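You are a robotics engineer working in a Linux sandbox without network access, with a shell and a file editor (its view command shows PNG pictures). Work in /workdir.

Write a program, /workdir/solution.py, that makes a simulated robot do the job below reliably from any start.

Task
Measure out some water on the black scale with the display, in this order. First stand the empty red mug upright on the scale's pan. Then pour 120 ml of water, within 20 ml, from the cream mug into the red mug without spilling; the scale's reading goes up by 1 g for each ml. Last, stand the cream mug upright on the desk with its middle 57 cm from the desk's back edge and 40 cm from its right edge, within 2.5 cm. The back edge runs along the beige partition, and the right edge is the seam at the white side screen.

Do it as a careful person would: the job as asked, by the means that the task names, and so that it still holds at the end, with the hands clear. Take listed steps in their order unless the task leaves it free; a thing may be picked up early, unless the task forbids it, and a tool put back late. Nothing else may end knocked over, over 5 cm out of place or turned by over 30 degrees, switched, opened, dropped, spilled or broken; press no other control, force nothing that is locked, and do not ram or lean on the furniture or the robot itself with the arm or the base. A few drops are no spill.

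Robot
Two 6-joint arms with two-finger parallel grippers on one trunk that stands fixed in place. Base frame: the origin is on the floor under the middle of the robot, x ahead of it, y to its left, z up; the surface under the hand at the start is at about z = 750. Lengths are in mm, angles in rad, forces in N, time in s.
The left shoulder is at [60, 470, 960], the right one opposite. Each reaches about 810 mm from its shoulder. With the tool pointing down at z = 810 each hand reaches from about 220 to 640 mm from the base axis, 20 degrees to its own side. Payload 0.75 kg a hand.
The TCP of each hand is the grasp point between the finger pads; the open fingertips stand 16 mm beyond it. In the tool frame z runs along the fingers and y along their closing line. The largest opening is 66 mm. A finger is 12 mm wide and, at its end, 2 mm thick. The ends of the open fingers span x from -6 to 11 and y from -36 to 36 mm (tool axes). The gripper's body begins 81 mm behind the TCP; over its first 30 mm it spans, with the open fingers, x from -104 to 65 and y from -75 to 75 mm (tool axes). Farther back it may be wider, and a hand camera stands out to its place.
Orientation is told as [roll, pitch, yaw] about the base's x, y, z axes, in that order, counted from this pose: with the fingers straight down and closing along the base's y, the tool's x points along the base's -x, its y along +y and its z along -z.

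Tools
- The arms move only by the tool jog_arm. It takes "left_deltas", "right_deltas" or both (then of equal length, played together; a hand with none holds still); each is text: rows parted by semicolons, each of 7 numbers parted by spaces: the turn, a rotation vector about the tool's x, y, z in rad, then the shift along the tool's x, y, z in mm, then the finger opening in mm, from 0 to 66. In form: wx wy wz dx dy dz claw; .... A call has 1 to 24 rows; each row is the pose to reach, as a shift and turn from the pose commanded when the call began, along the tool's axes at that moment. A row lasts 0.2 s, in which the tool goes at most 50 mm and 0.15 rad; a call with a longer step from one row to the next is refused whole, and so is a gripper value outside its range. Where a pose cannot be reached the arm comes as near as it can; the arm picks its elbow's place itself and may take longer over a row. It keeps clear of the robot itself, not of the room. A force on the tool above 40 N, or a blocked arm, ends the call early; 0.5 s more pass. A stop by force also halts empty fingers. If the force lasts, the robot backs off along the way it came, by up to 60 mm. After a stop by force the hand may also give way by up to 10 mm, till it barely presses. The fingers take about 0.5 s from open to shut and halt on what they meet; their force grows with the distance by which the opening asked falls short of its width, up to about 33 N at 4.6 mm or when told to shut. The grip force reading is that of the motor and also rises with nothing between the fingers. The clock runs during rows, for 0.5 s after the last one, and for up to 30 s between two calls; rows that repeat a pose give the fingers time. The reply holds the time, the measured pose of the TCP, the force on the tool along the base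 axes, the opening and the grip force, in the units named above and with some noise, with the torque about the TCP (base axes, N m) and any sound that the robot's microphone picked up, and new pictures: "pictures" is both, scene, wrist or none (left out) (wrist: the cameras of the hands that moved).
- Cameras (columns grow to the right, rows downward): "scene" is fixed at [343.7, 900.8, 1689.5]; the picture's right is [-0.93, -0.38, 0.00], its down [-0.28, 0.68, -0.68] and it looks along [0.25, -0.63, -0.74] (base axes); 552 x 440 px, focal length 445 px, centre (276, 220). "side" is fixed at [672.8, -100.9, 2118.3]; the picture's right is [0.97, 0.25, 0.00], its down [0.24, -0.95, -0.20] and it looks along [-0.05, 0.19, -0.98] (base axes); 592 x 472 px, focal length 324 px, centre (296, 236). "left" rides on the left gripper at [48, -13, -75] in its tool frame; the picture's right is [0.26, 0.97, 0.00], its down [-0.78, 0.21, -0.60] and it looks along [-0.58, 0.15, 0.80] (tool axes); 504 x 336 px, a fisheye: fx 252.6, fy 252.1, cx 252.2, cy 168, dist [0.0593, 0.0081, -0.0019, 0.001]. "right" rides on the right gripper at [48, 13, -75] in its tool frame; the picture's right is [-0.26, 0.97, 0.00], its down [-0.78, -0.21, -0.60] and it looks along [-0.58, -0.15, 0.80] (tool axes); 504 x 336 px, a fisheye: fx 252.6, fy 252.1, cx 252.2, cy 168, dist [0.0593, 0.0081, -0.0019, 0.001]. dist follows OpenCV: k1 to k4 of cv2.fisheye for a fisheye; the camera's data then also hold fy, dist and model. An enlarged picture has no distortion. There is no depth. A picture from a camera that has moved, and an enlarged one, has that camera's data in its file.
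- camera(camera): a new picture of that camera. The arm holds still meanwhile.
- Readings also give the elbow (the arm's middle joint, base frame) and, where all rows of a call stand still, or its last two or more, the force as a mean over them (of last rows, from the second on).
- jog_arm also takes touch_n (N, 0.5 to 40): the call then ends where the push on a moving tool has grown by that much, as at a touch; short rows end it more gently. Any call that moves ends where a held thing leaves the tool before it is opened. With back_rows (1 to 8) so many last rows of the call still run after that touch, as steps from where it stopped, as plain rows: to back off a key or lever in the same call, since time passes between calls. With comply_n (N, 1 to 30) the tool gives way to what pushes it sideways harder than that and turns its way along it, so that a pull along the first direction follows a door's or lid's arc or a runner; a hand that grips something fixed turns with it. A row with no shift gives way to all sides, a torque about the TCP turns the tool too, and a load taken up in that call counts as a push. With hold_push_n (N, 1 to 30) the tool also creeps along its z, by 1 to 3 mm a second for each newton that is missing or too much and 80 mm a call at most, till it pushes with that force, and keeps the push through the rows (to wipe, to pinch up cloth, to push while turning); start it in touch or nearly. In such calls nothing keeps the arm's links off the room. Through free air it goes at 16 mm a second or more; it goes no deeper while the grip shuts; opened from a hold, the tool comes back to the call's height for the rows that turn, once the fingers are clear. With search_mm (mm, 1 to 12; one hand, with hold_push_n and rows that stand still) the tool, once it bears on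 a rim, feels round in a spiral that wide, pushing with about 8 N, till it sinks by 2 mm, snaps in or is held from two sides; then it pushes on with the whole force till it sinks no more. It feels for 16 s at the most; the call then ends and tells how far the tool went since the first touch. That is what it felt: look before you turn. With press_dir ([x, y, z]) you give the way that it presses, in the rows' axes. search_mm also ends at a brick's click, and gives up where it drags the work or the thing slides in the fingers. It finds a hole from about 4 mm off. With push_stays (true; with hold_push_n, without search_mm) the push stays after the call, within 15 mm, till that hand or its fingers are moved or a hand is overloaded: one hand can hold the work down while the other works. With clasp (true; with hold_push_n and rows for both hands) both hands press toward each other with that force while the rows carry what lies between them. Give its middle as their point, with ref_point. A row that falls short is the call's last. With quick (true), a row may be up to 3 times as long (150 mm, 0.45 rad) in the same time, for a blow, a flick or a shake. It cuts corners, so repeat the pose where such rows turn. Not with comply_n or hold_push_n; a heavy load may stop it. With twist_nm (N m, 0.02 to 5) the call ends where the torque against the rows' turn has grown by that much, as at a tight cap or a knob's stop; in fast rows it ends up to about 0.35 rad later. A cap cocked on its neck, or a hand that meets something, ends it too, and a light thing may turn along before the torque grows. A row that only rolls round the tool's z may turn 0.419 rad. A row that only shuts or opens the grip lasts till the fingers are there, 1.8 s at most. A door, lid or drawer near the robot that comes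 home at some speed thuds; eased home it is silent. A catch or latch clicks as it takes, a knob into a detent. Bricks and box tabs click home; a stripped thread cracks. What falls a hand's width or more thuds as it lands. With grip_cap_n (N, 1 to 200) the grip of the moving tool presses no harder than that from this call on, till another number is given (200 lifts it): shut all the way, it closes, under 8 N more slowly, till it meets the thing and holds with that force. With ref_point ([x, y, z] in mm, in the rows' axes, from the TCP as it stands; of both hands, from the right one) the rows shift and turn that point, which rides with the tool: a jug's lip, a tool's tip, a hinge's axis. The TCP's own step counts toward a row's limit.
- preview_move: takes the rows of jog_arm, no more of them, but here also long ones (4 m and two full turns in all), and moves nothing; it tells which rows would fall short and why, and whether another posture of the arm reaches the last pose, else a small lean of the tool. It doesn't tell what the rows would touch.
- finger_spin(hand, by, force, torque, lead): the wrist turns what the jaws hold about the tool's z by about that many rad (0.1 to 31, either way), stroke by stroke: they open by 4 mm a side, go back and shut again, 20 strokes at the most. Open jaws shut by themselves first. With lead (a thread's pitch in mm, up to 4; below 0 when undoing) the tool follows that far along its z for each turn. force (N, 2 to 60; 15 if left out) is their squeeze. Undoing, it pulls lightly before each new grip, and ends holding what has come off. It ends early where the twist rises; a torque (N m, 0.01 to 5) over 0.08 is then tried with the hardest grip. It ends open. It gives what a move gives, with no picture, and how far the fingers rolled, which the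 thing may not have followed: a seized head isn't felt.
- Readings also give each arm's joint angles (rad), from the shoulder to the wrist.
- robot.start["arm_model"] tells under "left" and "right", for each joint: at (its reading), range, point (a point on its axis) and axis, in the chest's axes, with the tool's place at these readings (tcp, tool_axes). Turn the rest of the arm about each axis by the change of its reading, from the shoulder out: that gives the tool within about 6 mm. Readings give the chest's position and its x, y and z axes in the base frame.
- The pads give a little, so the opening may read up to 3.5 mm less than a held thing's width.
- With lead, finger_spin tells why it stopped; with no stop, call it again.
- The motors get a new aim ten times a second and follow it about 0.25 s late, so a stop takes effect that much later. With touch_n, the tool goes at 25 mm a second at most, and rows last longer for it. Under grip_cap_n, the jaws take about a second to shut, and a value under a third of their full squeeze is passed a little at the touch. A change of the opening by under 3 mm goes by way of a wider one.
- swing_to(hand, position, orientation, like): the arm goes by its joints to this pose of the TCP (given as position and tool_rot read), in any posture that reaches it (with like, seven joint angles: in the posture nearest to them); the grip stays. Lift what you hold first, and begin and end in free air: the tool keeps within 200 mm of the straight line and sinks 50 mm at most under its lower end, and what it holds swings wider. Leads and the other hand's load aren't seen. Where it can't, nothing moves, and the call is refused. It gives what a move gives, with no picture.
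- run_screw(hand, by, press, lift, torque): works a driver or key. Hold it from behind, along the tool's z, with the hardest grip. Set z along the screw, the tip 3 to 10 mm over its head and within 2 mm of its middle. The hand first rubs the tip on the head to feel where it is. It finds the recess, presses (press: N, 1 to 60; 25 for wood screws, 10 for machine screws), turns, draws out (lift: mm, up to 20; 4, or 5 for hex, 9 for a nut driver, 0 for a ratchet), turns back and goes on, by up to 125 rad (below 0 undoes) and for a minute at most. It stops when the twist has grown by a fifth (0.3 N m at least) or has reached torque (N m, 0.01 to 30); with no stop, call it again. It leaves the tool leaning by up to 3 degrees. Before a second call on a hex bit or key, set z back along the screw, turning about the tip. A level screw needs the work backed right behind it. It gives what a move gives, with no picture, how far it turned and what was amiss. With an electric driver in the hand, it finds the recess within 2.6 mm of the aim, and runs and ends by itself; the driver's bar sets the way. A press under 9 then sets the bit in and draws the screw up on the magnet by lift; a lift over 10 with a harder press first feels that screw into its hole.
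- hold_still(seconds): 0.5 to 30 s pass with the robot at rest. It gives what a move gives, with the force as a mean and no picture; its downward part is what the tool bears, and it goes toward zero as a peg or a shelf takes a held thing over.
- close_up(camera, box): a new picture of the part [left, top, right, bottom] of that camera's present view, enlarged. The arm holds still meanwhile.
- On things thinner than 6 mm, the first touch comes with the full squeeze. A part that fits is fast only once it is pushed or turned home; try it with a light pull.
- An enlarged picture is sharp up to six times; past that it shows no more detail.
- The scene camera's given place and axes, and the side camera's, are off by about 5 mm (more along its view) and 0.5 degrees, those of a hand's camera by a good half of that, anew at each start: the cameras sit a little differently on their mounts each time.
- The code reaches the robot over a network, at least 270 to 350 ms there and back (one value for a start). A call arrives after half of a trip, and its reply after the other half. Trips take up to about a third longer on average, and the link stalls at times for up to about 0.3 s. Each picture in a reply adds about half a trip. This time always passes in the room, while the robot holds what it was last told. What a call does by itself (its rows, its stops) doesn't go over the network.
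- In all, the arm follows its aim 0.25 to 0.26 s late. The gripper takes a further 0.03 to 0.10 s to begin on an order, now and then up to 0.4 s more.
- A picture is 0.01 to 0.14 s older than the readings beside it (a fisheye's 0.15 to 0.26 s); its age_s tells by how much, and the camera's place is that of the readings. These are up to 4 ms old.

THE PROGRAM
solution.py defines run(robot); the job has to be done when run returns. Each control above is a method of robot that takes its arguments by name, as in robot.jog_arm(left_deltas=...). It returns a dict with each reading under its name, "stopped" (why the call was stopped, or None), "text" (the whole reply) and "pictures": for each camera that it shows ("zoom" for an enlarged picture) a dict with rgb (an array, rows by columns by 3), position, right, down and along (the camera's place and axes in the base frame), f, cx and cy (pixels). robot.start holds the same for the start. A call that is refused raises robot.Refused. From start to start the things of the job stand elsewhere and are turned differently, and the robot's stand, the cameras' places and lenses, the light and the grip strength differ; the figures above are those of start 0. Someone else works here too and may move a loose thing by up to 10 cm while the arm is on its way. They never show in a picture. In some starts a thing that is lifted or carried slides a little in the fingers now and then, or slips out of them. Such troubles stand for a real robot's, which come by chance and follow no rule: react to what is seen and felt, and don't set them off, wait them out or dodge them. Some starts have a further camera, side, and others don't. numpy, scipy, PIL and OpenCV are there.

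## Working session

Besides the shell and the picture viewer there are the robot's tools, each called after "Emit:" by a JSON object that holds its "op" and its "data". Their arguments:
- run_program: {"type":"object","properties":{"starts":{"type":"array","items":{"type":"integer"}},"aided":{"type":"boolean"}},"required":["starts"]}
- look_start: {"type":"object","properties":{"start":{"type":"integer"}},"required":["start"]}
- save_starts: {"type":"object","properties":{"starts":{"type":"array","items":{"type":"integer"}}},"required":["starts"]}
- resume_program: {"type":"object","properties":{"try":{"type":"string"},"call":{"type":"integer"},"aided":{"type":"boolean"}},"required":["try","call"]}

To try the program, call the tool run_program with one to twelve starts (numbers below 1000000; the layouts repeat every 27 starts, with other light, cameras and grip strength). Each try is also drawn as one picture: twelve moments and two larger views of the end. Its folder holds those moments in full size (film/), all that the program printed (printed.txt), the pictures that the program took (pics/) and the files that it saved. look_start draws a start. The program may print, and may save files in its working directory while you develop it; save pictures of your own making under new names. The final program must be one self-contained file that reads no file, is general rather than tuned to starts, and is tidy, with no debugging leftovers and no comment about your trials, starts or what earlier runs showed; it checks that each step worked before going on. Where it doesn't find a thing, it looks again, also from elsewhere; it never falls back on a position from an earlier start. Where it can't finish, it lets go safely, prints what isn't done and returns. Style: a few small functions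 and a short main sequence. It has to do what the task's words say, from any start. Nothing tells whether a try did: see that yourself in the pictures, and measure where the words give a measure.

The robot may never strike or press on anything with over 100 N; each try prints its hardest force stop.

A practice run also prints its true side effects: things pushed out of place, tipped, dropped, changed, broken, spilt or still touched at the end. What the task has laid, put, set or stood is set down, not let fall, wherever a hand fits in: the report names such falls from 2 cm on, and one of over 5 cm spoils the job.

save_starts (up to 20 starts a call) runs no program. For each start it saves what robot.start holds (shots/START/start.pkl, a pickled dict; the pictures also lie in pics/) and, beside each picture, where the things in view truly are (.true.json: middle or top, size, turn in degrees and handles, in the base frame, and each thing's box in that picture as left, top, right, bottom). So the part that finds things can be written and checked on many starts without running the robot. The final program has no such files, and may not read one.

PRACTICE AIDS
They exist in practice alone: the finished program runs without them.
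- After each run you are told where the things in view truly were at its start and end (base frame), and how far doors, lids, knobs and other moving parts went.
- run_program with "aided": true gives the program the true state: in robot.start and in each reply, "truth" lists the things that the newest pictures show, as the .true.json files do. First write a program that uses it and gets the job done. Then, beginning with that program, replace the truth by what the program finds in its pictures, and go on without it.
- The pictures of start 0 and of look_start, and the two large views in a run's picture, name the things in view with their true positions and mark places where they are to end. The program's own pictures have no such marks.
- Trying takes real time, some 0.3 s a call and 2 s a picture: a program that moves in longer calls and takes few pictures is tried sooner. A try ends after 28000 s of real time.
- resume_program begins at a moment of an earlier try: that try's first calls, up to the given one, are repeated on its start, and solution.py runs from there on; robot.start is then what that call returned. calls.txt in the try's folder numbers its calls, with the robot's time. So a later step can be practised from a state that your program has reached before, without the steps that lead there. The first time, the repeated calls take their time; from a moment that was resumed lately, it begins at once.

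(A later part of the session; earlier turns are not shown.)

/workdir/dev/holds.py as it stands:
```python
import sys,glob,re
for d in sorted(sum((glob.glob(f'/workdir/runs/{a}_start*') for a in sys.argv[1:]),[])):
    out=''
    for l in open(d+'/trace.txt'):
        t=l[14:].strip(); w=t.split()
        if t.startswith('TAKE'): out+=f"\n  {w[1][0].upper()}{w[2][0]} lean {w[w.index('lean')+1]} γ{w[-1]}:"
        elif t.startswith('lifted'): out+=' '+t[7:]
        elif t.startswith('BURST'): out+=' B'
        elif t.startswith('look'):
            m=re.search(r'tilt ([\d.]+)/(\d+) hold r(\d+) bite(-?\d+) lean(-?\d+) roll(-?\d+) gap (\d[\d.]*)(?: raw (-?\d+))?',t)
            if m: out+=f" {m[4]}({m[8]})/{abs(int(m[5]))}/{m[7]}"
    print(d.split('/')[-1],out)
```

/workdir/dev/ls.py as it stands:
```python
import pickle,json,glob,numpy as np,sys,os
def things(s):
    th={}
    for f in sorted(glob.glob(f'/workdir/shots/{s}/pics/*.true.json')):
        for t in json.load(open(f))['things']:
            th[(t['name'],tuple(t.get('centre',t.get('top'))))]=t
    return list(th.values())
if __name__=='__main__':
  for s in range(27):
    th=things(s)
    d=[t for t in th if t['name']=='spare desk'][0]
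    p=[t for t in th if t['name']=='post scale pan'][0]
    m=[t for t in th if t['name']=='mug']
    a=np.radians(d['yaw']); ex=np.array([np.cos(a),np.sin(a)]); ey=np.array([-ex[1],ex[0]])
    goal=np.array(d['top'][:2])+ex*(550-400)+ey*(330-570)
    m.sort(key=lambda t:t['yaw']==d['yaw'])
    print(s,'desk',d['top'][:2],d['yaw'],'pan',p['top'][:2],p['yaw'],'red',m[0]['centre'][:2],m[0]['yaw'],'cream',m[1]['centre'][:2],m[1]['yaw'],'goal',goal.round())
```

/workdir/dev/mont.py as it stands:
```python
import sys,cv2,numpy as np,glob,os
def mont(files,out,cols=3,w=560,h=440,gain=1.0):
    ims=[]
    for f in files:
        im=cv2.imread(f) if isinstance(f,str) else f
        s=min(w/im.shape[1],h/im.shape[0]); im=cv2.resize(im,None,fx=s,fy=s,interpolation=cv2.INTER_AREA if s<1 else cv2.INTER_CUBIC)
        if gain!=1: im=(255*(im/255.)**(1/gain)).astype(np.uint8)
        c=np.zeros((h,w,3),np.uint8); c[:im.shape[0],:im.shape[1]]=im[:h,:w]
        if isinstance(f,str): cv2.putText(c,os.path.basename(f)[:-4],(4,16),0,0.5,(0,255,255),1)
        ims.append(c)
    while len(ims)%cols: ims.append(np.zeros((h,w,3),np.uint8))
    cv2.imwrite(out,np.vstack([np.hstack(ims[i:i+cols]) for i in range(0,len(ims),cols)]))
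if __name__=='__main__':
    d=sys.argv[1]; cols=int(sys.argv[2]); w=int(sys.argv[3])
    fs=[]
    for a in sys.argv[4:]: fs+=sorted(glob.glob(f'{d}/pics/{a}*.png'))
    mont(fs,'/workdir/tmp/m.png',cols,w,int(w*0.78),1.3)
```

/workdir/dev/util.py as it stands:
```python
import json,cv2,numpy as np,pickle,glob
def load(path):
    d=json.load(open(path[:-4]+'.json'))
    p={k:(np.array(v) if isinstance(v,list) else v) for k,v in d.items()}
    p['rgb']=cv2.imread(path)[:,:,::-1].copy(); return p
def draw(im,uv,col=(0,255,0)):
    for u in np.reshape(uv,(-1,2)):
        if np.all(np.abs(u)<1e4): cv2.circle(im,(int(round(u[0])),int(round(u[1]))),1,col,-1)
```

Emit:
{"op": "run_program", "data": {"starts": [4,5,9,11,14,18,19,20,21,23], "aided": true}}

```text
start 4: the program ran to its end; ended at 491 s after 306 calls; force stops 0; side effects: spilled 94 ml or g; something was spilt; picture: runs/030_start4/film.png
truly, at the start (base frame, mm): mug middle [327.0, 119.0, 797.0], turned -136.0 degrees; post scale pan top [537.0, 320.0, 768.0], turned -90.0 degrees; mug middle [480.0, 1.0, 797.0], turned -90.0 degrees; spare desk top [610.0, 360.0, 750.0], turned -90.0 degrees; usb stick middle [340.0, -20.0, 754.0], turned -50.0 degrees; post scale tare button middle [433.0, 265.0, 769.0], slid to -0.0 (shut 0.0, open 2.0); post scale middle [519.0, 320.0, 759.0], turned -90.0 degrees; eraser middle [549.0, -40.0, 756.0], turned -90.0 degrees
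truly, at the end (base frame, mm): mug middle [521.0, 319.0, 815.0], turned 180.0 degrees; post scale pan top [537.0, 320.0, 768.0], turned -90.0 degrees; mug middle [431.0, 144.0, 797.0], turned -101.0 degrees; spare desk top [610.0, 360.0, 750.0], turned -90.0 degrees; microfibre cloth middle [401.0, 679.0, 753.0], its own corners [[223.0, 833.0, 743.0], [248.0, 511.0, 754.0], [570.0, 531.0, 753.0], [544.0, 853.0, 755.0]], 100% lying open; post scale tare button middle [433.0, 265.0, 769.0], slid to -0.0 (shut 0.0, open 2.0)
truly, parts that move: post scale tare button slides from 0 (shut) to 2 (open) mm: -0 at the start, -0 to -0 on the way, -0 at the end
The scale shows 123 ml in the red mug.

start 5: the program ran to its end; ended at 342 s after 197 calls; force stops 0; side effects: none; picture: runs/030_start5/film.png
truly, at the start (base frame, mm): mug middle [296.0, 177.0, 797.0], turned 122.0 degrees; post scale pan top [398.0, 390.0, 768.0], turned -90.0 degrees; mug middle [344.0, 32.0, 797.0], turned -90.0 degrees; spare desk top [510.0, 360.0, 750.0], turned -90.0 degrees; front right aerial middle [620.0, -597.0, 820.0], turned to -16.2 degrees (shut 0.0, open -75.0); network plug middle [626.0, -521.0, 779.0], turned -99.0 degrees; router power plug middle [648.0, -427.0, 777.0], turned -99.0 degrees; sticky note middle [690.0, -484.0, 814.0], turned -88.0 degrees; front left aerial middle [682.0, -346.0, 799.0], turned to 63.7 degrees (shut 0.0, open 75.0); post scale tare button middle [294.0, 335.0, 769.0], slid to -0.0 (shut 0.0, open 2.0); right aerial middle [708.0, -638.0, 824.0], turned to -5.1 degrees (shut 0.0, open -75.0); left aerial middle [753.0, -414.0, 835.0], turned to -11.8 degrees (shut 0.0, open -75.0); post scale middle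 [380.0, 390.0, 759.0], turned -90.0 degrees; wireless router middle [742.0, -514.0, 782.0], turned -99.0 degrees
truly, at the end (base frame, mm): mug middle [381.0, 393.0, 815.0], turned 161.0 degrees; post scale pan top [398.0, 390.0, 768.0], turned -90.0 degrees; mug middle [330.0, 142.0, 797.0], turned -74.0 degrees; spare desk top [510.0, 360.0, 750.0], turned -90.0 degrees; post scale tare button middle [294.0, 335.0, 769.0], slid to -0.0 (shut 0.0, open 2.0); post scale middle [380.0, 390.0, 759.0], turned -90.0 degrees; microfibre cloth middle [301.0, 679.0, 753.0], its own corners [[123.0, 833.0, 743.0], [148.0, 511.0, 754.0], [470.0, 531.0, 753.0], [444.0, 853.0, 755.0]], 100% lying open; lid middle [500.0, 760.0, 960.0], turned -90.0 degrees
truly, parts that move: front right aerial turns from 0 (shut) to -75 (open) degrees: -16.2 at the start, -16.2 to -16.2 on the way, -16.2 at the end; front left aerial turns from 0 (shut) to 75 (open) degrees: 63.7 at the start, 63.7 to 63.7 on the way, 63.7 at the end; post scale tare button slides from 0 (shut) to 2 (open) mm: -0 at the start, -0 to -0 on the way, -0 at the end; right aerial turns from 0 (shut) to -75 (open) degrees: -5.1 at the start, -5.1 to -5.1 on the way, -5.1 at the end; left aerial turns from 0 (shut) to -75 (open) degrees: -11.8 at the start, -11.8 to -11.8 on the way, -11.8 at the end
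Trying again, since the cream mug is sliding out of the fingers.
The scale shows 124 ml in the red mug.

start 9: the program ran to its end; ended at 360 s after 197 calls; force stops 0; side effects: none; picture: runs/030_start9/film.png
truly, at the start (base frame, mm): mug middle [377.0, -2.0, 797.0], turned 163.0 degrees; post scale pan top [600.0, 64.0, 768.0], turned -135.0 degrees; mug middle [431.0, -127.0, 797.0], turned -135.0 degrees; spare desk top [757.0, -35.0, 750.0], turned -135.0 degrees; eraser middle [354.0, -199.0, 756.0], turned -135.0 degrees; usb stick middle [297.0, -113.0, 754.0], turned -95.0 degrees; post scale tare button middle [488.0, 99.0, 769.0], slid to -0.0 (shut 0.0, open 2.0); post scale middle [588.0, 77.0, 759.0], turned -135.0 degrees
truly, at the end (base frame, mm): mug middle [568.0, 82.0, 815.0], turned 170.0 degrees; post scale pan top [600.0, 64.0, 768.0], turned -135.0 degrees; mug middle [486.0, -61.0, 797.0], turned -96.0 degrees; spare desk top [757.0, -35.0, 750.0], turned -135.0 degrees; front left aerial middle [379.0, -656.0, 799.0], turned to 63.7 degrees (shut 0.0, open 75.0); router power plug middle [298.0, -689.0, 777.0], turned -144.0 degrees; sticky note middle [287.0, -760.0, 814.0], turned -133.0 degrees; left aerial middle [382.0, -755.0, 835.0], turned to -11.8 degrees (shut 0.0, open -75.0); network plug middle [216.0, -740.0, 779.0], turned -144.0 degrees; wi-fi button middle [238.0, -796.0, 814.0], slid to -0.0 (shut 0.0, open 2.0); front right aerial middle [158.0, -789.0, 820.0], turned to -16.2 degrees (shut 0.0, open -75.0); rear left aerial middle [414.0, -777.0, 824.0], turned to -0.4 degrees (shut 0.0, open 75.0); pairing button middle [216.0, -813.0, 814.0], slid to -0.0 (shut 0.0, open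 2.0); eraser middle [354.0, -199.0, 756.0], turned -135.0 degrees
truly, parts that move: post scale tare button slides from 0 (shut) to 2 (open) mm: -0 at the start, -0 to -0 on the way, -0 at the end; front left aerial turns from 0 (shut) to 75 (open) degrees: 63.7 at the start, 63.7 to 63.7 on the way, 63.7 at the end; router power button slides from 0 (shut) to 2 (open) mm: -0 at the start, -0 to -0 on the way, -0 at the end; left aerial turns from 0 (shut) to -75 (open) degrees: -11.8 at the start, -11.8 to -11.8 on the way, -11.8 at the end; wi-fi button slides from 0 (shut) to 2 (open) mm: -0 at the start, -0 to -0 on the way, -0 at the end; front right aerial turns from 0 (shut) to -75 (open) degrees: -16.2 at the start, -16.2 to -16.2 on the way, -16.2 at the end; rear left aerial turns from 0 (shut) to 75 (open) degrees: -0.4 at the start, -0.4 to -0.4 on the way, -0.4 at the end; pairing button slides from 0 (shut) to 2 (open) mm: -0 at the start, -0 to -0 on the way, -0 at the end
The scale shows 113 ml in the red mug.

start 11: the program ran to its end; ended at 323 s after 181 calls; force stops 0; side effects: none; picture: runs/030_start11/film.png
truly, at the start (base frame, mm): mug middle [215.0, 95.0, 797.0], turned 126.0 degrees; post scale pan top [453.0, 320.0, 768.0], turned -90.0 degrees; mug middle [374.0, 57.0, 797.0], turned -90.0 degrees; spare desk top [510.0, 360.0, 750.0], turned -90.0 degrees; front right aerial middle [620.0, -597.0, 820.0], turned to -16.2 degrees (shut 0.0, open -75.0); network plug middle [626.0, -521.0, 779.0], turned -99.0 degrees; router power plug middle [648.0, -427.0, 777.0], turned -99.0 degrees; sticky note middle [690.0, -484.0, 814.0], turned -88.0 degrees; front left aerial middle [682.0, -346.0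, 799.0], turned to 63.7 degrees (shut 0.0, open 75.0); post scale tare button middle [349.0, 265.0, 769.0], slid to -0.0 (shut 0.0, open 2.0); right aerial middle [708.0, -638.0, 824.0], turned to -5.1 degrees (shut 0.0, open -75.0); left aerial middle [753.0, -414.0, 835.0], turned to -11.8 degrees (shut 0.0, open -75.0); post scale middle [435.0, 320.0, 759.0], turned -90.0 degrees; wireless router middle [742.0, -514.0, 782.0], turned -99.0 degrees
truly, at the end (base frame, mm): mug middle [436.0, 326.0, 815.0], turned 160.0 degrees; post scale pan top [453.0, 320.0, 768.0], turned -90.0 degrees; mug middle [336.0, 148.0, 797.0], turned -50.0 degrees; spare desk top [510.0, 360.0, 750.0], turned -90.0 degrees; post scale tare button middle [349.0, 265.0, 769.0], slid to -0.0 (shut 0.0, open 2.0); microfibre cloth middle [301.0, 679.0, 753.0], its own corners [[123.0, 833.0, 743.0], [148.0, 511.0, 754.0], [470.0, 531.0, 753.0], [444.0, 853.0, 755.0]], 100% lying open; lid middle [500.0, 760.0, 960.0], turned -90.0 degrees; post scale middle [435.0, 320.0, 759.0], turned -90.0 degrees
truly, parts that move: front right aerial turns from 0 (shut) to -75 (open) degrees: -16.2 at the start, -16.2 to -16.2 on the way, -16.2 at the end; front left aerial turns from 0 (shut) to 75 (open) degrees: 63.7 at the start, 63.7 to 63.7 on the way, 63.7 at the end; post scale tare button slides from 0 (shut) to 2 (open) mm: -0 at the start, -0 to -0 on the way, -0 at the end; right aerial turns from 0 (shut) to -75 (open) degrees: -5.1 at the start, -5.1 to -5.1 on the way, -5.1 at the end; left aerial turns from 0 (shut) to -75 (open) degrees: -11.8 at the start, -11.8 to -11.8 on the way, -11.8 at the end
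The scale shows 125 ml in the red mug.

start 14: the program ran to its end; ended at 288 s after 161 calls; force stops 0; side effects: none; picture: runs/030_start14/film.png
truly, at the start (base frame, mm): mug middle [250.0, 180.0, 797.0], turned 126.0 degrees; post scale pan top [322.0, 370.0, 768.0], turned -90.0 degrees; mug middle [472.0, 94.0, 797.0], turned -90.0 degrees; spare desk top [510.0, 410.0, 750.0], turned -90.0 degrees; front right aerial middle [620.0, -547.0, 820.0], turned to -16.2 degrees (shut 0.0, open -75.0); network plug middle [626.0, -471.0, 779.0], turned -99.0 degrees; post scale middle [304.0, 370.0, 759.0], turned -90.0 degrees; sticky note middle [690.0, -434.0, 814.0], turned -88.0 degrees; router power plug middle [648.0, -377.0, 777.0], turned -99.0 degrees; post scale tare button middle [218.0, 315.0, 769.0], slid to -0.0 (shut 0.0, open 2.0); right aerial middle [708.0, -588.0, 824.0], turned to -5.1 degrees (shut 0.0, open -75.0); lid middle [500.0, 810.0, 960.0], turned -90.0 degrees; front left aerial middle [682.0, -296.0, 799.0], turned to 63.7 degrees (shut 0.0, open 75.0); left aerial middle [753.0, -364.0, 835.0], turned to -11.8 degrees (shut 0.0, open -75.0); microfibre cloth middle [301.0, 729.0, 753.0], its own corners [[123.0, 883.0, 743.0], [148.0, 561.0, 754.0], [470.0, 581.0, 753.0], [444.0, 903.0, 755.0]], 100% lying open; wireless router middle [742.0, -464.0, 782.0], turned -99.0 degrees
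truly, at the end (base frame, mm): mug middle [310.0, 382.0, 815.0], turned 135.0 degrees; post scale pan top [322.0, 370.0, 768.0], turned -90.0 degrees; mug middle [328.0, 196.0, 797.0], turned -105.0 degrees; spare desk top [510.0, 410.0, 750.0], turned -90.0 degrees; post scale middle [304.0, 370.0, 759.0], turned -90.0 degrees; post scale tare button middle [218.0, 315.0, 769.0], slid to -0.0 (shut 0.0, open 2.0); microfibre cloth middle [301.0, 729.0, 753.0], its own corners [[123.0, 883.0, 743.0], [148.0, 561.0, 754.0], [470.0, 581.0, 753.0], [444.0, 903.0, 755.0]], 100% lying open; lid middle [500.0, 810.0, 960.0], turned -90.0 degrees
truly, parts that move: front right aerial turns from 0 (shut) to -75 (open) degrees: -16.2 at the start, -16.2 to -16.2 on the way, -16.2 at the end; post scale tare button slides from 0 (shut) to 2 (open) mm: -0 at the start, -0 to -0 on the way, -0 at the end; right aerial turns from 0 (shut) to -75 (open) degrees: -5.1 at the start, -5.1 to -5.1 on the way, -5.1 at the end; front left aerial turns from 0 (shut) to 75 (open) degrees: 63.7 at the start, 63.7 to 63.7 on the way, 63.7 at the end; left aerial turns from 0 (shut) to -75 (open) degrees: -11.8 at the start, -11.8 to -11.8 on the way, -11.8 at the end
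The scale shows 108 ml in the red mug.

start 18: the program ran to its end; ended at 262 s after 147 calls; force stops 0; side effects: none; picture: runs/030_start18/film.png
truly, at the start (base frame, mm): mug middle [236.0, 184.0, 797.0], turned -172.0 degrees; post scale pan top [350.0, 370.0, 768.0], turned -90.0 degrees; mug middle [466.0, 14.0, 797.0], turned -90.0 degrees; spare desk top [510.0, 410.0, 750.0], turned -90.0 degrees; post scale middle [332.0, 370.0, 759.0], turned -90.0 degrees; post scale tare button middle [246.0, 315.0, 769.0], slid to -0.0 (shut 0.0, open 2.0); front right aerial middle [620.0, -547.0, 820.0], turned to -16.2 degrees (shut 0.0, open -75.0); network plug middle [626.0, -471.0, 779.0], turned -99.0 degrees; sticky note middle [690.0, -434.0, 814.0], turned -88.0 degrees; router power plug middle [648.0, -377.0, 777.0], turned -99.0 degrees; right aerial middle [708.0, -588.0, 824.0], turned to -5.1 degrees (shut 0.0, open -75.0); front left aerial middle [682.0, -296.0, 799.0], turned to 63.7 degrees (shut 0.0, open 75.0); lid middle [500.0, 810.0, 960.0], turned -90.0 degrees; left aerial middle [753.0, -364.0, 835.0], turned to -11.8 degrees (shut 0.0, open -75.0)
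truly, at the end (base frame, mm): mug middle [335.0, 375.0, 815.0], turned 161.0 degrees; post scale pan top [350.0, 370.0, 768.0], turned -90.0 degrees; mug middle [342.0, 194.0, 797.0], turned -36.0 degrees; spare desk top [510.0, 410.0, 750.0], turned -90.0 degrees; post scale middle [332.0, 370.0, 759.0], turned -90.0 degrees; post scale tare button middle [246.0, 315.0, 769.0], slid to -0.0 (shut 0.0, open 2.0); microfibre cloth middle [301.0, 729.0, 753.0], its own corners [[123.0, 883.0, 743.0], [148.0, 561.0, 754.0], [470.0, 581.0, 753.0], [444.0, 903.0, 755.0]], 100% lying open; lid middle [500.0, 810.0, 960.0], turned -90.0 degrees
truly, parts that move: post scale tare button slides from 0 (shut) to 2 (open) mm: -0 at the start, -0 to -0 on the way, -0 at the end; front right aerial turns from 0 (shut) to -75 (open) degrees: -16.2 at the start, -16.2 to -16.2 on the way, -16.2 at the end; right aerial turns from 0 (shut) to -75 (open) degrees: -5.1 at the start, -5.1 to -5.1 on the way, -5.1 at the end; front left aerial turns from 0 (shut) to 75 (open) degrees: 63.7 at the start, 63.7 to 63.7 on the way, 63.7 at the end; left aerial turns from 0 (shut) to -75 (open) degrees: -11.8 at the start, -11.8 to -11.8 on the way, -11.8 at the end
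The scale shows 109 ml in the red mug.

start 19: the program ran to its end; ended at 306 s after 176 calls; force stops 0; side effects: none; picture: runs/030_start19/film.png
truly, at the start (base frame, mm): mug middle [269.0, 107.0, 797.0], turned -139.0 degrees; post scale pan top [385.0, 320.0, 768.0], turned -90.0 degrees; mug middle [523.0, -13.0, 797.0], turned -90.0 degrees; spare desk top [560.0, 360.0, 750.0], turned -90.0 degrees; usb stick middle [290.0, -20.0, 754.0], turned -50.0 degrees; eraser middle [397.0, -40.0, 756.0], turned -90.0 degrees; post scale tare button middle [281.0, 265.0, 769.0], slid to -0.0 (shut 0.0, open 2.0); post scale middle [367.0, 320.0, 759.0], turned -90.0 degrees
truly, at the end (base frame, mm): mug middle [370.0, 324.0, 815.0], turned 163.0 degrees; post scale pan top [385.0, 320.0, 768.0], turned -90.0 degrees; mug middle [391.0, 144.0, 797.0], turned -40.0 degrees; spare desk top [560.0, 360.0, 750.0], turned -90.0 degrees; post scale middle [367.0, 320.0, 759.0], turned -90.0 degrees; post scale tare button middle [281.0, 265.0, 769.0], slid to -0.0 (shut 0.0, open 2.0); microfibre cloth middle [351.0, 679.0, 753.0], its own corners [[174.0, 833.0, 743.0], [198.0, 511.0, 754.0], [520.0, 531.0, 753.0], [494.0, 853.0, 755.0]], 100% lying open; lid middle [550.0, 760.0, 960.0], turned -90.0 degrees
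truly, parts that move: post scale tare button slides from 0 (shut) to 2 (open) mm: -0 at the start, -0 to -0 on the way, -0 at the end; front left aerial turns from 0 (shut) to 75 (open) degrees: 63.7 at the start, 63.7 to 63.7 on the way, 63.7 at the end
The scale shows 126 ml in the red mug.

start 20: the program ran to its end; ended at 277 s after 166 calls; force stops 0; side effects: none; picture: runs/030_start20/film.png
truly, at the start (base frame, mm): mug middle [326.0, 110.0, 797.0], turned 66.0 degrees; post scale pan top [442.0, 320.0, 768.0], turned -90.0 degrees; mug middle [439.0, 63.0, 797.0], turned -90.0 degrees; spare desk top [510.0, 360.0, 750.0], turned -90.0 degrees; usb stick middle [240.0, -20.0, 754.0], turned -50.0 degrees; eraser middle [454.0, -40.0, 756.0], turned -90.0 degrees; post scale tare button middle [338.0, 265.0, 769.0], slid to -0.0 (shut 0.0, open 2.0); post scale middle [424.0, 320.0, 759.0], turned -90.0 degrees
truly, at the end (base frame, mm): mug middle [439.0, 337.0, 815.0], turned 100.0 degrees; post scale pan top [442.0, 320.0, 768.0], turned -90.0 degrees; mug middle [332.0, 144.0, 797.0], turned -100.0 degrees; spare desk top [510.0, 360.0, 750.0], turned -90.0 degrees; post scale tare button middle [338.0, 265.0, 769.0], slid to -0.0 (shut 0.0, open 2.0); lid middle [500.0, 760.0, 960.0], turned -90.0 degrees; microfibre cloth middle [301.0, 679.0, 753.0], its own corners [[123.0, 833.0, 743.0], [148.0, 511.0, 754.0], [470.0, 531.0, 753.0], [444.0, 853.0, 755.0]], 100% lying open; post scale middle [424.0, 320.0, 759.0], turned -90.0 degrees
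truly, parts that move: post scale tare button slides from 0 (shut) to 2 (open) mm: -0 at the start, -0 to -0 on the way, -0 at the end
The scale shows 123 ml in the red mug.

start 21: the program ran to its end; ended at 297 s after 175 calls; force stops 0; side effects: none; picture: runs/030_start21/film.png
truly, at the start (base frame, mm): mug middle [297.0, 143.0, 797.0], turned 115.0 degrees; post scale pan top [389.0, 320.0, 768.0], turned -90.0 degrees; mug middle [503.0, 4.0, 797.0], turned -90.0 degrees; spare desk top [560.0, 360.0, 750.0], turned -90.0 degrees; usb stick middle [290.0, -20.0, 754.0], turned -50.0 degrees; eraser middle [401.0, -40.0, 756.0], turned -90.0 degrees; post scale tare button middle [285.0, 265.0, 769.0], slid to -0.0 (shut 0.0, open 2.0); post scale middle [371.0, 320.0, 759.0], turned -90.0 degrees
truly, at the end (base frame, mm): mug middle [376.0, 329.0, 815.0], turned 147.0 degrees; post scale pan top [389.0, 320.0, 768.0], turned -90.0 degrees; mug middle [387.0, 145.0, 797.0], turned -35.0 degrees; spare desk top [560.0, 360.0, 750.0], turned -90.0 degrees; post scale tare button middle [285.0, 265.0, 769.0], slid to -0.0 (shut 0.0, open 2.0); post scale middle [371.0, 320.0, 759.0], turned -90.0 degrees; microfibre cloth middle [351.0, 679.0, 753.0], its own corners [[174.0, 833.0, 743.0], [198.0, 511.0, 754.0], [520.0, 531.0, 753.0], [494.0, 853.0, 755.0]], 100% lying open; lid middle [550.0, 760.0, 960.0], turned -90.0 degrees
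truly, parts that move: post scale tare button slides from 0 (shut) to 2 (open) mm: -0 at the start, -0 to -0 on the way, -0 at the end; front left aerial turns from 0 (shut) to 75 (open) degrees: 63.7 at the start, 63.7 to 63.7 on the way, 63.7 at the end
The scale shows 127 ml in the red mug.

start 23: the program ran to its end; ended at 307 s after 173 calls; force stops 0; side effects: none; picture: runs/030_start23/film.png
truly, at the start (base frame, mm): mug middle [278.0, 142.0, 797.0], turned 86.0 degrees; post scale pan top [377.0, 320.0, 768.0], turned -90.0 degrees; mug middle [466.0, 47.0, 797.0], turned -90.0 degrees; spare desk top [560.0, 360.0, 750.0], turned -90.0 degrees; usb stick middle [290.0, -20.0, 754.0], turned -50.0 degrees; eraser middle [389.0, -40.0, 756.0], turned -90.0 degrees; post scale tare button middle [273.0, 265.0, 769.0], slid to -0.0 (shut 0.0, open 2.0); post scale middle [359.0, 320.0, 759.0], turned -90.0 degrees
truly, at the end (base frame, mm): mug middle [377.0, 338.0, 815.0], turned 96.0 degrees; post scale pan top [377.0, 320.0, 768.0], turned -90.0 degrees; mug middle [389.0, 144.0, 797.0], turned -46.0 degrees; spare desk top [560.0, 360.0, 750.0], turned -90.0 degrees; post scale middle [359.0, 320.0, 759.0], turned -90.0 degrees; post scale tare button middle [273.0, 265.0, 769.0], slid to -0.0 (shut 0.0, open 2.0); microfibre cloth middle [351.0, 679.0, 753.0], its own corners [[173.0, 833.0, 743.0], [198.0, 511.0, 754.0], [520.0, 531.0, 753.0], [494.0, 853.0, 755.0]], 100% lying open; lid middle [550.0, 760.0, 960.0], turned -90.0 degrees
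truly, parts that move: post scale tare button slides from 0 (shut) to 2 (open) mm: -0 at the start, -0 to -0 on the way, -0 at the end
The scale shows 125 ml in the red mug.
```

```bash
cd /workdir/dev; python sum.py 030; python holds.py 030; cut -c1-290 ../runs/030_start4/trace.txt | sed -n '/TAKE cream/,$p' | grep -v display | head -40
```

```text
030_start4 seam12.0 Rl15 Cl38 300 B67.0/66.6 328 B82.5/83.9 389 B89.3/86.6 402 B89.7/91.6 407 B93.8/94.5 407 B96.8/90.7 423 t=  490] goal [3. 3.] (bbox 6, axis 13)
030_start5 seam11.7 Rl0 Cl0 [ 94 !!! Mishap the cream mug is sliding out of the fingers Cl0 300 B67.0/66.4 403 B69.3/69.2 424 t=  342] goal [-3.  1.] (bbox 8, axis 12)
030_start9 seam6.8 Rl38 Cr15 Cl45 300 B67.0/67.8 413 t=  360] goal [6. 5.] (bbox 7, axis 16)
030_start11 seam13.7 Rl0 HIGH Cl0 300 B67.0/66.7 406 B69.1/69.0 425 t=  322] goal [-0.  5.] (bbox 6, axis 14)
030_start14 seam15.6 Rl0 Cl15 300 B67.0/66.4 408 t=  288] goal [0. 5.] (bbox 4, axis 15)
030_start18 seam10.3 Rl0 Cl30 300 B67.0/67.1 409 t=  262] goal [ 4. -0.] (bbox 13, axis 6)
030_start19 seam8.3 Rl0 Cl45 300 B67.0/66.2 406 B68.6/70.0 426 t=  306] goal [4. 0.] (bbox 13, axis 7)
030_start20 seam11.4 Rl0 Cl15 300 B67.0/65.7 395 B70.0/69.6 423 t=  277] goal [4. 3.] (bbox 6, axis 14)
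030_start21 seam8.3 Rl0 Cl38 300 B67.0/67.5 407 B69.7/69.9 427 t=  296] goal [-1.  0.] (bbox 9, axis 10)
030_start23 seam10.8 Rl0 Cl15 300 B67.0/66.4 402 B69.5/70.7 425 t=  307] goal [2. 1.] (bbox 11, axis 9)
030_start11 
  Rl lean 0 γ76: [ 0.4 -0.  37.9] M 1.0 6(5)/16/4.8 -0(0)/4/4.8 -0(-1)/3/4.8
  Cl lean 0 γ-74: [-0.3 -0.6 34.7] M 1.15 21(20)/0/5.1 20(19)/2/4.5 17(14)/3/3.8 B 17(15)/3/3.5 18(15)/3/3.5 B 17(15)/3/3.5 18(18)/4/3.5
030_start14 
  Rl lean 0 γ106: [ 0.3 -0.6 37.6] M 0.78 22(23)/0/5.0 22(22)/0/5.0
  Cl lean 15 γ-61: [-0.7  0.9 33.6] M 1.19 21(19)/14/4.2 20(21)/14/4.2 19(16)/14/4.2 18(16)/14/4.2 B 17(15)/14/4.2 18(17)/14/4.2
030_start18 
  Rl lean 0 γ-126: [-0.4  1.4 34.9] M 0.65 22(21)/0/3.7 8(9)/4/4.4
  Cl lean 30 γ-59: [-1.6  1.6 30.9] M 1.28 19(18)/25/6.7 17(18)/27/6.7 18(19)/26/6.7 B 19(19)/24/6.7 17(19)/26/6.7
030_start19 
  Rl lean 0 γ-156: [ 0.5 -1.6 35.8] M 0.81 23(22)/1/3.8 23(21)/1/3.8
  Cl lean 45 γ-55: [-29.5  33.2  28.6] M 1.26 10(9)/33/7.6 9(8)/33/7.4 9(9)/32/7.2 9(9)/32/7.2 B 8(11)/33/7.0 9(12)/33/7.0 B 11(12)/31/7.0 9(10)/30/6.8
030_start20 
  Rl lean 0 γ156: [-1.2  0.5 35.1] M 0.95 19(18)/1/3.6 19(18)/1/3.6
  Cl lean 15 γ-61: [-0.3  0.2 34. ] M 1.18 20(21)/14/5.0 20(19)/14/5.0 20(20)/13/5.0 B 22(21)/12/4.6 22(21)/12/4.6 B 21(20)/12/4.4 22(21)/13/4.4
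030_start21 
  Rl lean 0 γ106: [ 0.5  0.1 35.9] M 0.87 24(23)/0/4.4 24(22)/0/4.4
  Cl lean 38 γ-57: [-15.8  17.5  32.6] M 1.26 16(17)/28/6.8 15(16)/29/6.8 16(15)/28/6.8 17(16)/28/6.8 B 16(15)/28/6.8 17(15)/27/6.8 B 18(17)/27/6.8 17(17)/27/6.8
030_start23 
  Rl lean 0 γ141: [ 0.3 -1.  36.7] M 0.96 22(21)/0/3.9 22(21)/0/3.9
  Cl lean 15 γ-71: [-2.5  2.2 35. ] M 1.25 19(20)/14/5.5 18(19)/14/5.5 18(16)/14/5.5 B 16(16)/13/5.1 17(16)/13/5.1 B 17(17)/13/5.1 17(16)/14/5.1
030_start4 
  Rl lean 15 γ-149: [ 0.6  1.  37.1] M 0.81 22(22)/13/4.0 9(7)/17/3.8
  Cl lean 38 γ-67: [-6.6  7.6 33.9] M 1.27 20(20)/33/8.3 12(18)/43/8.2 10(19)/49/8.0 11(14)/49/8.0 11(11)/50/8.0 B 6(12)/48/7.0 6(13)/48/7.0 17(17)/31/7.0 17(16)/30/7.0 B 19(18)/28/6.8 20(18)/26/6.8 B 17(18)/30/6.8 19(19)/30/6.7 B 17(18)/27/5.8 16(18)/28/5.8 6(12)/41/5.6 7(7)/35/5.6 B 10(10)/38/5.6 10(16)/36/5.6 8(13)/36/5.6 8(14)/36/5.6 B 17(18)/27/5.4 17(16)/26/5.0
030_start5 
  Rl lean 0 γ96: [-1.1 -0.8 35.9] M 0.81 20(21)/1/3.5 12(11)/1/3.5
  Cl lean 0 γ-74: [-1.2 -1.3 36.9] M 1.17 -2(-1)/2/5.1
  Cl lean 0 γ-74: [ 0.3 -0.2 32.6] M 1.18 21(20)/0/5.1 15(15)/2/4.8 15(12)/2/4.8 B 15(11)/2/4.8 14(11)/2/4.8 B 13(11)/2/4.2 13(14)/2/4.2
030_start9 
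  Rl lean 38 γ-103: [-0.6  2.  35.2] M 1.06 18(16)/29/7.7 19(18)/28/7.7
  Cr lean 15 γ-89: [-1.1 -1.1 32.2] M 1.16 19(20)/13/5.6 19(20)/13/5.6
  Cl lean 45 γ-55: [ 0.1  2.  31.1] M 1.23 12(11)/34/7.1 11(11)/32/7.1 10(11)/34/7.0 10(11)/35/7.0 B 11(11)/33/7.0 11(10)/32/7.0
[ 82 t=  148] TAKE cream left [451.5   5.2 822.9] lean 38 facing -80 grip-handle -67
[ 83 t=  152] settle left [451.5   5.2 864.9] [-2.2  0.6 -0. ] [ 0.3  0.2 -0.3] elbow 1.35 M 0.96
[ 87 t=  161] lifted [-6.6  7.6 33.9] M 1.27
[ 91 t=  164] look sc si le | scale scsi [7 2 0]| red mug sisc [4 3 0] h0| cream mug lesisc [ 6  0 -1] h0 tilt 4.4/5 hold r37 bite20 lean33 roll11 gap 8.3 raw 20 | play l [-0.  -0.1  0.   0.2  0.9  0.5]
[ 91 t=  164] route [[482, 26, 787], [548, 218, 787], [548, 218, 787]]
[100 t=  182] look sc si le ri | scale scrisi [ 7  2 -1]| red mug risisc [5 3 0] h0| cream mug silerisc [10  5 -8] h1 tilt 11.1/2 hold r44 bite12 lean43 roll-0 gap 8.2 raw 18 | play l [-0.3 -0.5 -0.1  0.1 -0.2  0.3] | play r [0.  0.  0.  0.2 0.  0.1]
[107 t=  193] WEIGH 300
[109 t=  201] settle left [535.3 248.4 967.5] [1.  0.5 0.5] [-0.1  0.   0.3] elbow 2.06 M 0.96
[115 t=  205] look sc si le ri | scale sirisc [ 7  2 -1]| red mug scrisi [5 3 0] h0| cream mug lesisc [13  0 -5] h-4 tilt 27.7/34 hold r41 bite10 lean49 roll-2 gap 8.0 raw 19 | play l [-0.3 -1.1 -0.2 -0.8 -0.6 -0.8] | play r [ 0.   0.   0.  -0.2  0.  -0.1]
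[116 t=  209] settle left [533.5 252.7 967.6] [-0.1 -0.1 -2.8] [0.4 0.4 0.1] elbow 2.12 M 0.95
[122 t=  214] look sc si le ri | scale sirisc [ 7  2 -1]| red mug scrisi [5 3 0] h0| cream mug scsile [ 16  -1 -12] h-5 tilt 33.7/40 hold r43 bite11 lean49 roll-6 gap 8.0 raw 14 | play l [-0.2 -0.2 -0.1  0.1 -0.3 -0.3] | play r [ 0.  -0.   0.  -0.1  0.  -0.1]
[123 t=  218] settle left [532.5 250.8 967.6] [-0.7  0.7 -1.3] [0.  0.2 0.3] elbow 2.13 M 0.95
[129 t=  222] look sc si le ri | scale sirisc [ 7  2 -1]| red mug scrisi [5 3 1] h0| cream mug sclesi [ 17  -2 -17] h-7 tilt 34.0/40 hold r45 bite11 lean50 roll-11 gap 8.0 raw 11 | play l [-0.2 -0.   0.1  0.  -0.4 -0.2] | play r [ 0.  -0.   0.  -0.1  0.  -0.1]
[129 t=  222] BURST 48.0 67.0
[136 t=  234] look sc si le ri | scale siscri [ 7  2 -1]| red mug riscsi [5 3 1] h0| cream mug siscle [ 17   1 -15] h-7 tilt 49.5/53 hold r52 bite6 lean48 roll-1 gap 7.0 raw 12 | play l [-0.1 -0.3 -0.2  1.5  0.8  0.6] | play r [ 0.  -0.   0.  -0.1  0.1 -0. ]
[136 t=  234] reached 66.6
[142 t=  243] WEIGH 328
[143 t=  247] settle left [527.3 256.5 969.1] [0.7 0.1 2.2] [ 0.2 -0.3 -0.1] elbow 2.18 M 0.92
[149 t=  251] look sc si le ri | scale siscri [ 7  2 -1]| red mug riscsi [5 3 1] h0| cream mug sclesi [ 12   2 -13] h-8 tilt 44.2/52 hold r51 bite6 lean48 roll5 gap 7.0 raw 13 | play l [-0.1 -0.7 -0.2  0.6  0.7 -0.2] | play r [ 0.  -0.   0.  -0.1  0.1 -0.1]
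[150 t=  256] settle left [527.7 257.8 969.2] [-0.8 -0.5 -1.7] [ 0.1  0.4 -0.3] elbow 2.16 M 0.93
[156 t=  260] look sc si le ri | scale siscri [ 7  2 -1]| red mug riscsi [5 3 1] h0| cream mug sisc [ 6  3 -3] h2 tilt 53.4/55 hold r37 bite17 lean31 roll9 gap 7.0 raw 17 | play l [0. 0. 0. 0. 0. 0.] | play r [ 0.   0.   0.  -0.1  0.1 -0. ]
[157 t=  265] settle left [542.1 257.3 956. ] [-1.8 -1.1 -0.3] [ 0.3 -0.1 -0.4] elbow 1.98 M 0.98
[163 t=  269] look sc si le ri | scale sirisc [ 7  2 -1]| red mug scrisi [5 3 1] h-0| cream mug lerisisc [ 7  3 -2] h2 tilt 46.4/47 hold r39 bite17 lean30 roll11 gap 7.0 raw 16 | play l [ 0.2  0.2 -0.5 -0.2 -0.4 -0.5] | play r [ 0.  0.  0. -0.  0. -0.]
[163 t=  269] BURST 66.6 82.5
[170 t=  281] look sc si le ri | scale sirisc [ 7  2 -1]| red mug scrisi [5 3 1] h-0| cream mug rilesisc [ 6  3 -2] h5 tilt 65.1/64 hold r37 bite19 lean28 roll10 gap 6.8 raw 18 | play l [ 0.2  0.4 -0.2  0.4  0.2  0.4] | play r [ 0.   0.   0.  -0.1  0.  -0.1]
[170 t=  281] reached 83.9
[176 t=  290] WEIGH 389
[177 t=  293] settle left [541.  270.4 954.5] [1.1 0.5 1.5] [ 0.3 -0.4 -0.1] elbow 2.0 M 0.95
[183 t=  298] look sc si le ri | scale sirisc [ 7  2 -1]| red mug scrisi [5 3 1] h-0| cream mug lesisc [ 6  4 -3] h6 tilt 64.4/62 hold r38 bite20 lean26 roll10 gap 6.8 raw 18 | play l [ 0.1  0.4 -0.1  0.5  0.2  0.4] | play r [ 0.  -0.   0.  -0.1  0.  -0.1]
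[183 t=  298] BURST 83.9 89.3
[190 t=  309] look sc si le ri | scale sirisc [ 7  2 -1]| red mug scrisi [5 3 1] h-0| cream mug lerisisc [ 8  2 -1] h1 tilt 66.3/67 hold r37 bite17 lean30 roll8 gap 6.8 raw 18 | play l [-0.1 -0.1  0.1 -0.2  0.3  0.1] | play r [ 0. -0.  0. -0.  0. -0.]
[190 t=  309] reached 86.6
[196 t=  318] WEIGH 402
[197 t=  321] settle left [539.3 275.5 954.5] [-0.1  0.   1.1] [-0.1 -0.5  0.1] elbow 2.04 M 0.94
[203 t=  325] look sc si le ri | scale sirisc [ 7  2 -1]| red mug scrisi [5 3 1] h-0| cream mug risisc [ 7  3 -1] h2 tilt 68.5/68 hold r37 bite19 lean30 roll7 gap 6.7 raw 19 | play l [0. 0. 0. 0. 0. 0.] | play r [ 0.  0.  0.  0.  0. -0.]
[203 t=  325] BURST 86.6 89.7
[210 t=  336] look sc si le ri | scale sirisc [ 7  2 -1]| red mug scrisi [5 3 1] h-0| cream mug lerisisc [ 8  3 -2] h4 tilt 71.7/70 hold r38 bite17 lean27 roll7 gap 5.8 raw 18 | play l [-0.1 -0.  -0.1  0.3 -0.2 -0.1] | play r [ 0.  0.  0. -0.  0. -0.]
[210 t=  336] reached 91.6
[216 t=  345] WEIGH 407
[217 t=  348] settle left [539.6 280.4 955.5] [ 0.3  0.2 -0. ] [-0.1  0.1 -0.1] elbow 2.02 M 0.94
```

View /workdir/runs/030_start4/film.png

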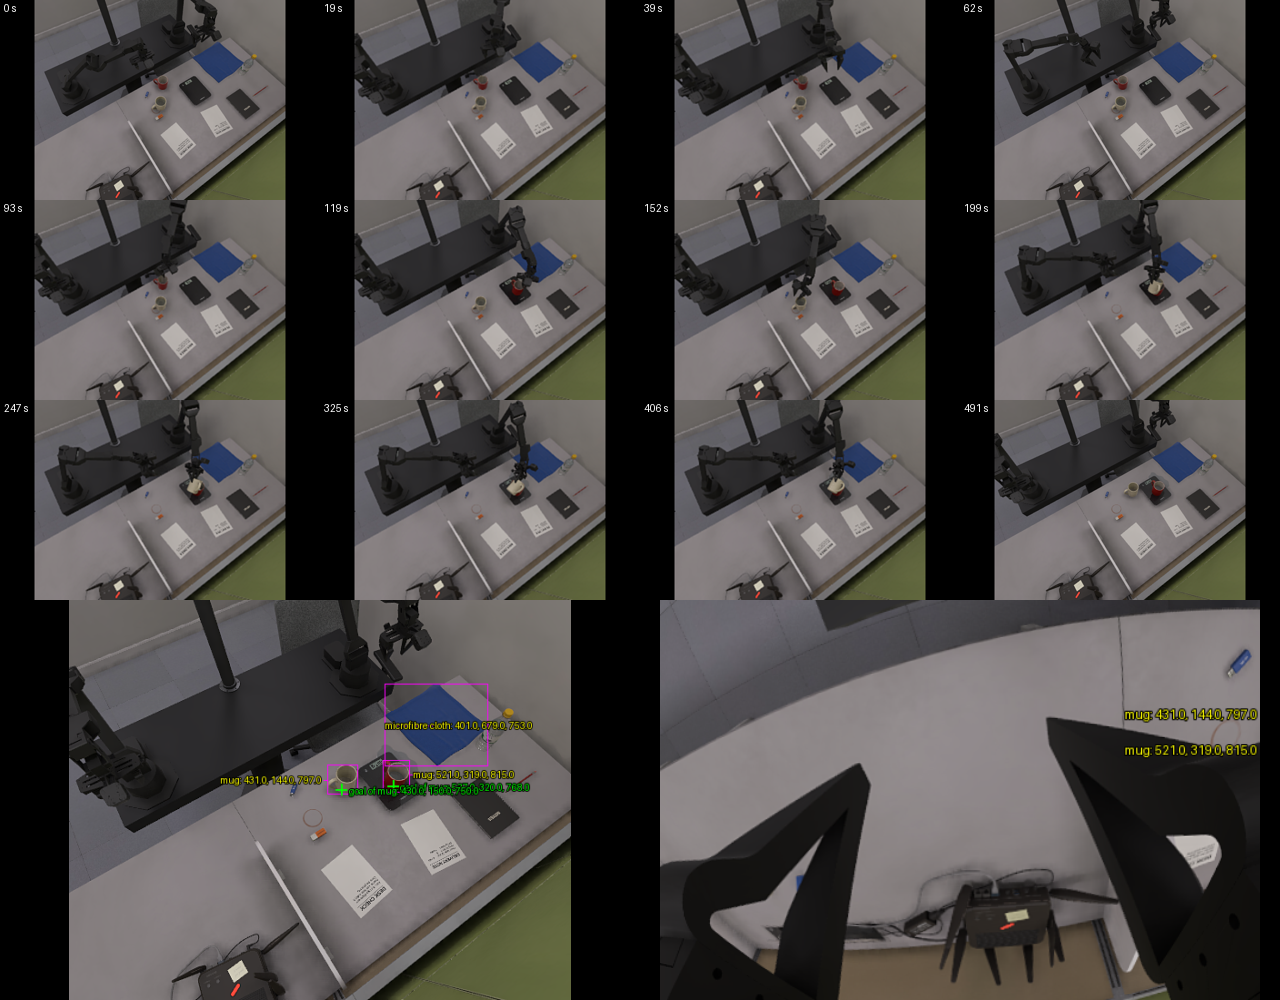

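```bash
cd /workdir/dev; ls; cat rp.py replay.py rec.py; ls ../runs/030_start4 ../runs/030_start4/pics | head -40
```

```text
base.py
cal.py
cal2.py
cases.py
cmdq.py
dbg.py
dumpheld.py
e1.py
e2.py
e3.py
e4.py
e5.py
e6.py
e7.py
e8.py
e9.py
evheld.py
exp_bite.py
exp_handle.py
exp_lean.py
fit.py
fit2.py
ft.py
holds.py
ls.py
mont.py
o1.py
o2.py
ortho.py
p.py
rec.py
replay.py
rp.py
showheld.py
sum.py
t1.py
t10.py
t11.py
t12.py
t13.py
t14.py
t2.py
t3.py
t4.py
t5.py
t6.py
t7.py
t8.py
t9.py
tq.py
trace.py
util.py
zs.py
"""Replays a whole run: python rp.py RUN [look indices...] -> overlays of those looks"""
import sys,pickle,os; sys.path.insert(0,'/workdir/dev')
from util import draw
from mont import mont
import glob
src=''.join(open(f).read() for f in sorted(glob.glob(os.environ.get('SRC','/workdir/src')+'/[a-g]_*.py')))
run_dir='/workdir/runs/'+sys.argv[1]
os.chdir('/workdir/tmp')
exec(compile(src+open('/workdir/dev/rec.py').read()+open('/workdir/dev/trace.py').read(),'sol','exec'))
class Done(BaseException): pass
class Replay:
    class Refused(Exception): pass
        s.all=pickle.load(open(path,'rb')); s.start=dict(s.all[0][2]); s.i=0; s.last=s.start; s.t=0
    @property
    def log(s): return s.all[:s.i+1]
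    def step(s):
        s.i+=1
        if s.i>=len(s.all): raise Done
        n,kw,r=s.all[s.i]
        if isinstance(r,dict) and 'left_joint angles' in r: s.last=r; s.t=r['t']
        return n,kw,r
    def skip_to(s,names,camera=None):
        while True:
            n,kw,r=s.step()
            if n in names and (camera is None or kw['camera']==camera): return r
    def camera(s,camera): return s.skip_to(['camera'],camera)
    def close_up(s,camera,box): return s.skip_to(['close_up'],camera)
    def hold_still(s,seconds): return s.skip_to(['hold_still'])
    def jog_arm(s,**kw):
        if s.i+1<len(s.all) and s.all[s.i+1][0]=='jog_arm': return s.step()[2]
        return dict(s.last,stopped=None)
    def swing_to(s,**kw):
        if s.i+1<len(s.all) and s.all[s.i+1][0]=='swing_to':
            r=s.step()[2]
            if isinstance(r,str): raise s.Refused(r)
            return r
        return s.last
def overlay(v,ths):
    im=v.picture['rgb'][:,:,::-1].copy()
    for t in ths:
        for c in t.curves(v.mount.p): draw(im,v.project(c[0]))
    for a in _J['job'].arms:
        p,R=a.pose()
        for y in (-a.gap/2,a.gap/2): draw(im,v.project(p+np.array([[-6,y,16],[6,y,16],[0,y,0]])@R.T),(0,0,255))
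    return im
def _follow(self,path,rest=2,learn=0.5): self.joints=np.array(path[-1])-self.offsets-self.play
def _grip(self,opening): self.opening=opening; self.gap=4.5 if opening==0 else opening
Arm.follow,Arm.grip=_follow,_grip
ims=[]
want=[int(a) for a in sys.argv[2:]]
def aft(s,views,*a,**k):
    if _J['robot'].i in want:
        ims.extend(overlay(v,s.things) for v in views)
        print(_J['robot'].i,'errors',*[f'{k} {s.errors[v][:3].round(1)} {(s.errors[v][3:]/DEG).round(1)}' for k,v in PART.items() if k in('scene','side','left','right')],[a.offsets/DEG for a in s.arms.values()])
        if _J['robot'].i==want[-1]: raise Done
_wrap(Sight,'look',aft)
if __name__=='__main__':
    robot=_J['robot']=Replay(run_dir+'/log.pkl')
    try: _run(robot)
    except Done: pass
    if ims: mont(ims,'/workdir/tmp/m.png',min(len(ims),int(os.environ.get('COLS',3))),int(os.environ.get('W',620)),int(int(os.environ.get('W',620))*0.75),1.3)
import sys,time,pickle,copy; sys.path.insert(0,'/workdir/dev')
for f in ('a_head','b_vision','c_arm','d_sight','e_plan','f_job'): exec(compile(open(f'/workdir/src/{f}.py').read(),f,'exec'))
from util import draw
from mont import mont
from ls import things
np.set_printoptions(precision=1,suppress=True,linewidth=200)
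class Replay:
    class Refused(Exception): pass
    def __init__(s,path,drop_side=False):
        s.log=pickle.load(open(path,'rb')); s.start=dict(s.log[0][2]); s.i=0; s.last=s.start
        if drop_side: s.start['pictures']={k:v for k,v in s.start['pictures'].items() if k!='side'}
    def skip_to(s,name,camera=None):
        while True:
            s.i+=1; n,kw,r=s.log[s.i]
            if isinstance(r,dict) and 'left_joint angles' in r: s.last=r
            if n==name and (camera is None or kw['camera']==camera): return r
    def camera(s,camera): return s.skip_to('camera',camera)
    def close_up(s,camera,box): return s.skip_to('close_up',camera)
    def hold_still(s,seconds): return s.skip_to('hold_still')
    def jog_arm(s,**kw): return s.last
    def swing_to(s,**kw): return s.last
def truth_of(th):
    d=[t for t in th if t['name']=='spare desk'][0]; p=[t for t in th if t['name']=='post scale pan'][0]
    m=sorted([t for t in th if t['name']=='mug'],key=lambda t:t['yaw']==d['yaw'])
    out={}
    for n,t in zip(('red','cream'),m):
        c=np.array(t['centre'])-19*heading(t['yaw']*DEG); c[2]=750; out[n]=(c,t['yaw']*DEG)
    a=(p['yaw']+90)*DEG; out['scale']=(np.array(p['top'])-18*heading(a),a)
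    a=(d['yaw']+90)*DEG; out['desk']=(np.array(d['top'])+390*heading(a)+610*heading(a-np.pi/2),a)
    return out
def overlay(v,ths):
    im=v.picture['rgb'][:,:,::-1].copy()
    for t in ths:
        for c in t.curves(v.mount.p): draw(im,v.project(c[0]))
    return im


# ---- development only: records the replies
import pickle as _pickle, zlib as _zlib
np.set_printoptions(precision=1, suppress=True, linewidth=220)
class Recorder:
    def __init__(self, robot, drop_side=False):
        self.robot, self.Refused, self.log = robot, robot.Refused, []
        self.start = dict(robot.start)
        if drop_side: self.start['pictures'] = {k: v for k, v in robot.start['pictures'].items() if k != 'side'}
        self.log.append(('start', {}, self.start)); self.truth = {}; self.t = 0
    def __getattr__(self, name):
        def call(**kw):
            try: r = getattr(self.robot, name)(**kw)
            except self.Refused as e:
                self.log.append((name, kw, str(e))); print('   REFUSED', name, e); raise
            self.log.append((name, kw, r)); self.t = r.get('t', self.t)
            if r.get('stopped') or r.get('sound'): print('   STOP/SOUND', len(self.log) - 1, r.get('stopped'), r.get('sound'))
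            return r
        return call
    def save(self):
        _pickle.dump(self.log, open('log.pkl', 'wb'))
../runs/030_start4:
calls.txt
film
film.png
log.pkl
pics
printed.txt
solution.py
trace.txt

../runs/030_start4/pics:
000_left.json
000_left.png
000_right.json
000_right.png
000_scene.json
000_scene.png
000_side.json
000_side.png
008_scene.json
008_scene.png
009_side.json
009_side.png
012_scene.json
012_scene.png
013_side.json
013_side.png
015_left.json
015_left.png
019_scene.json
019_scene.png
020_side.json
020_side.png
022_left.json
022_left.png
025_zoom.json
025_zoom.png
026_zoom.json
026_zoom.png
028_left.json
```

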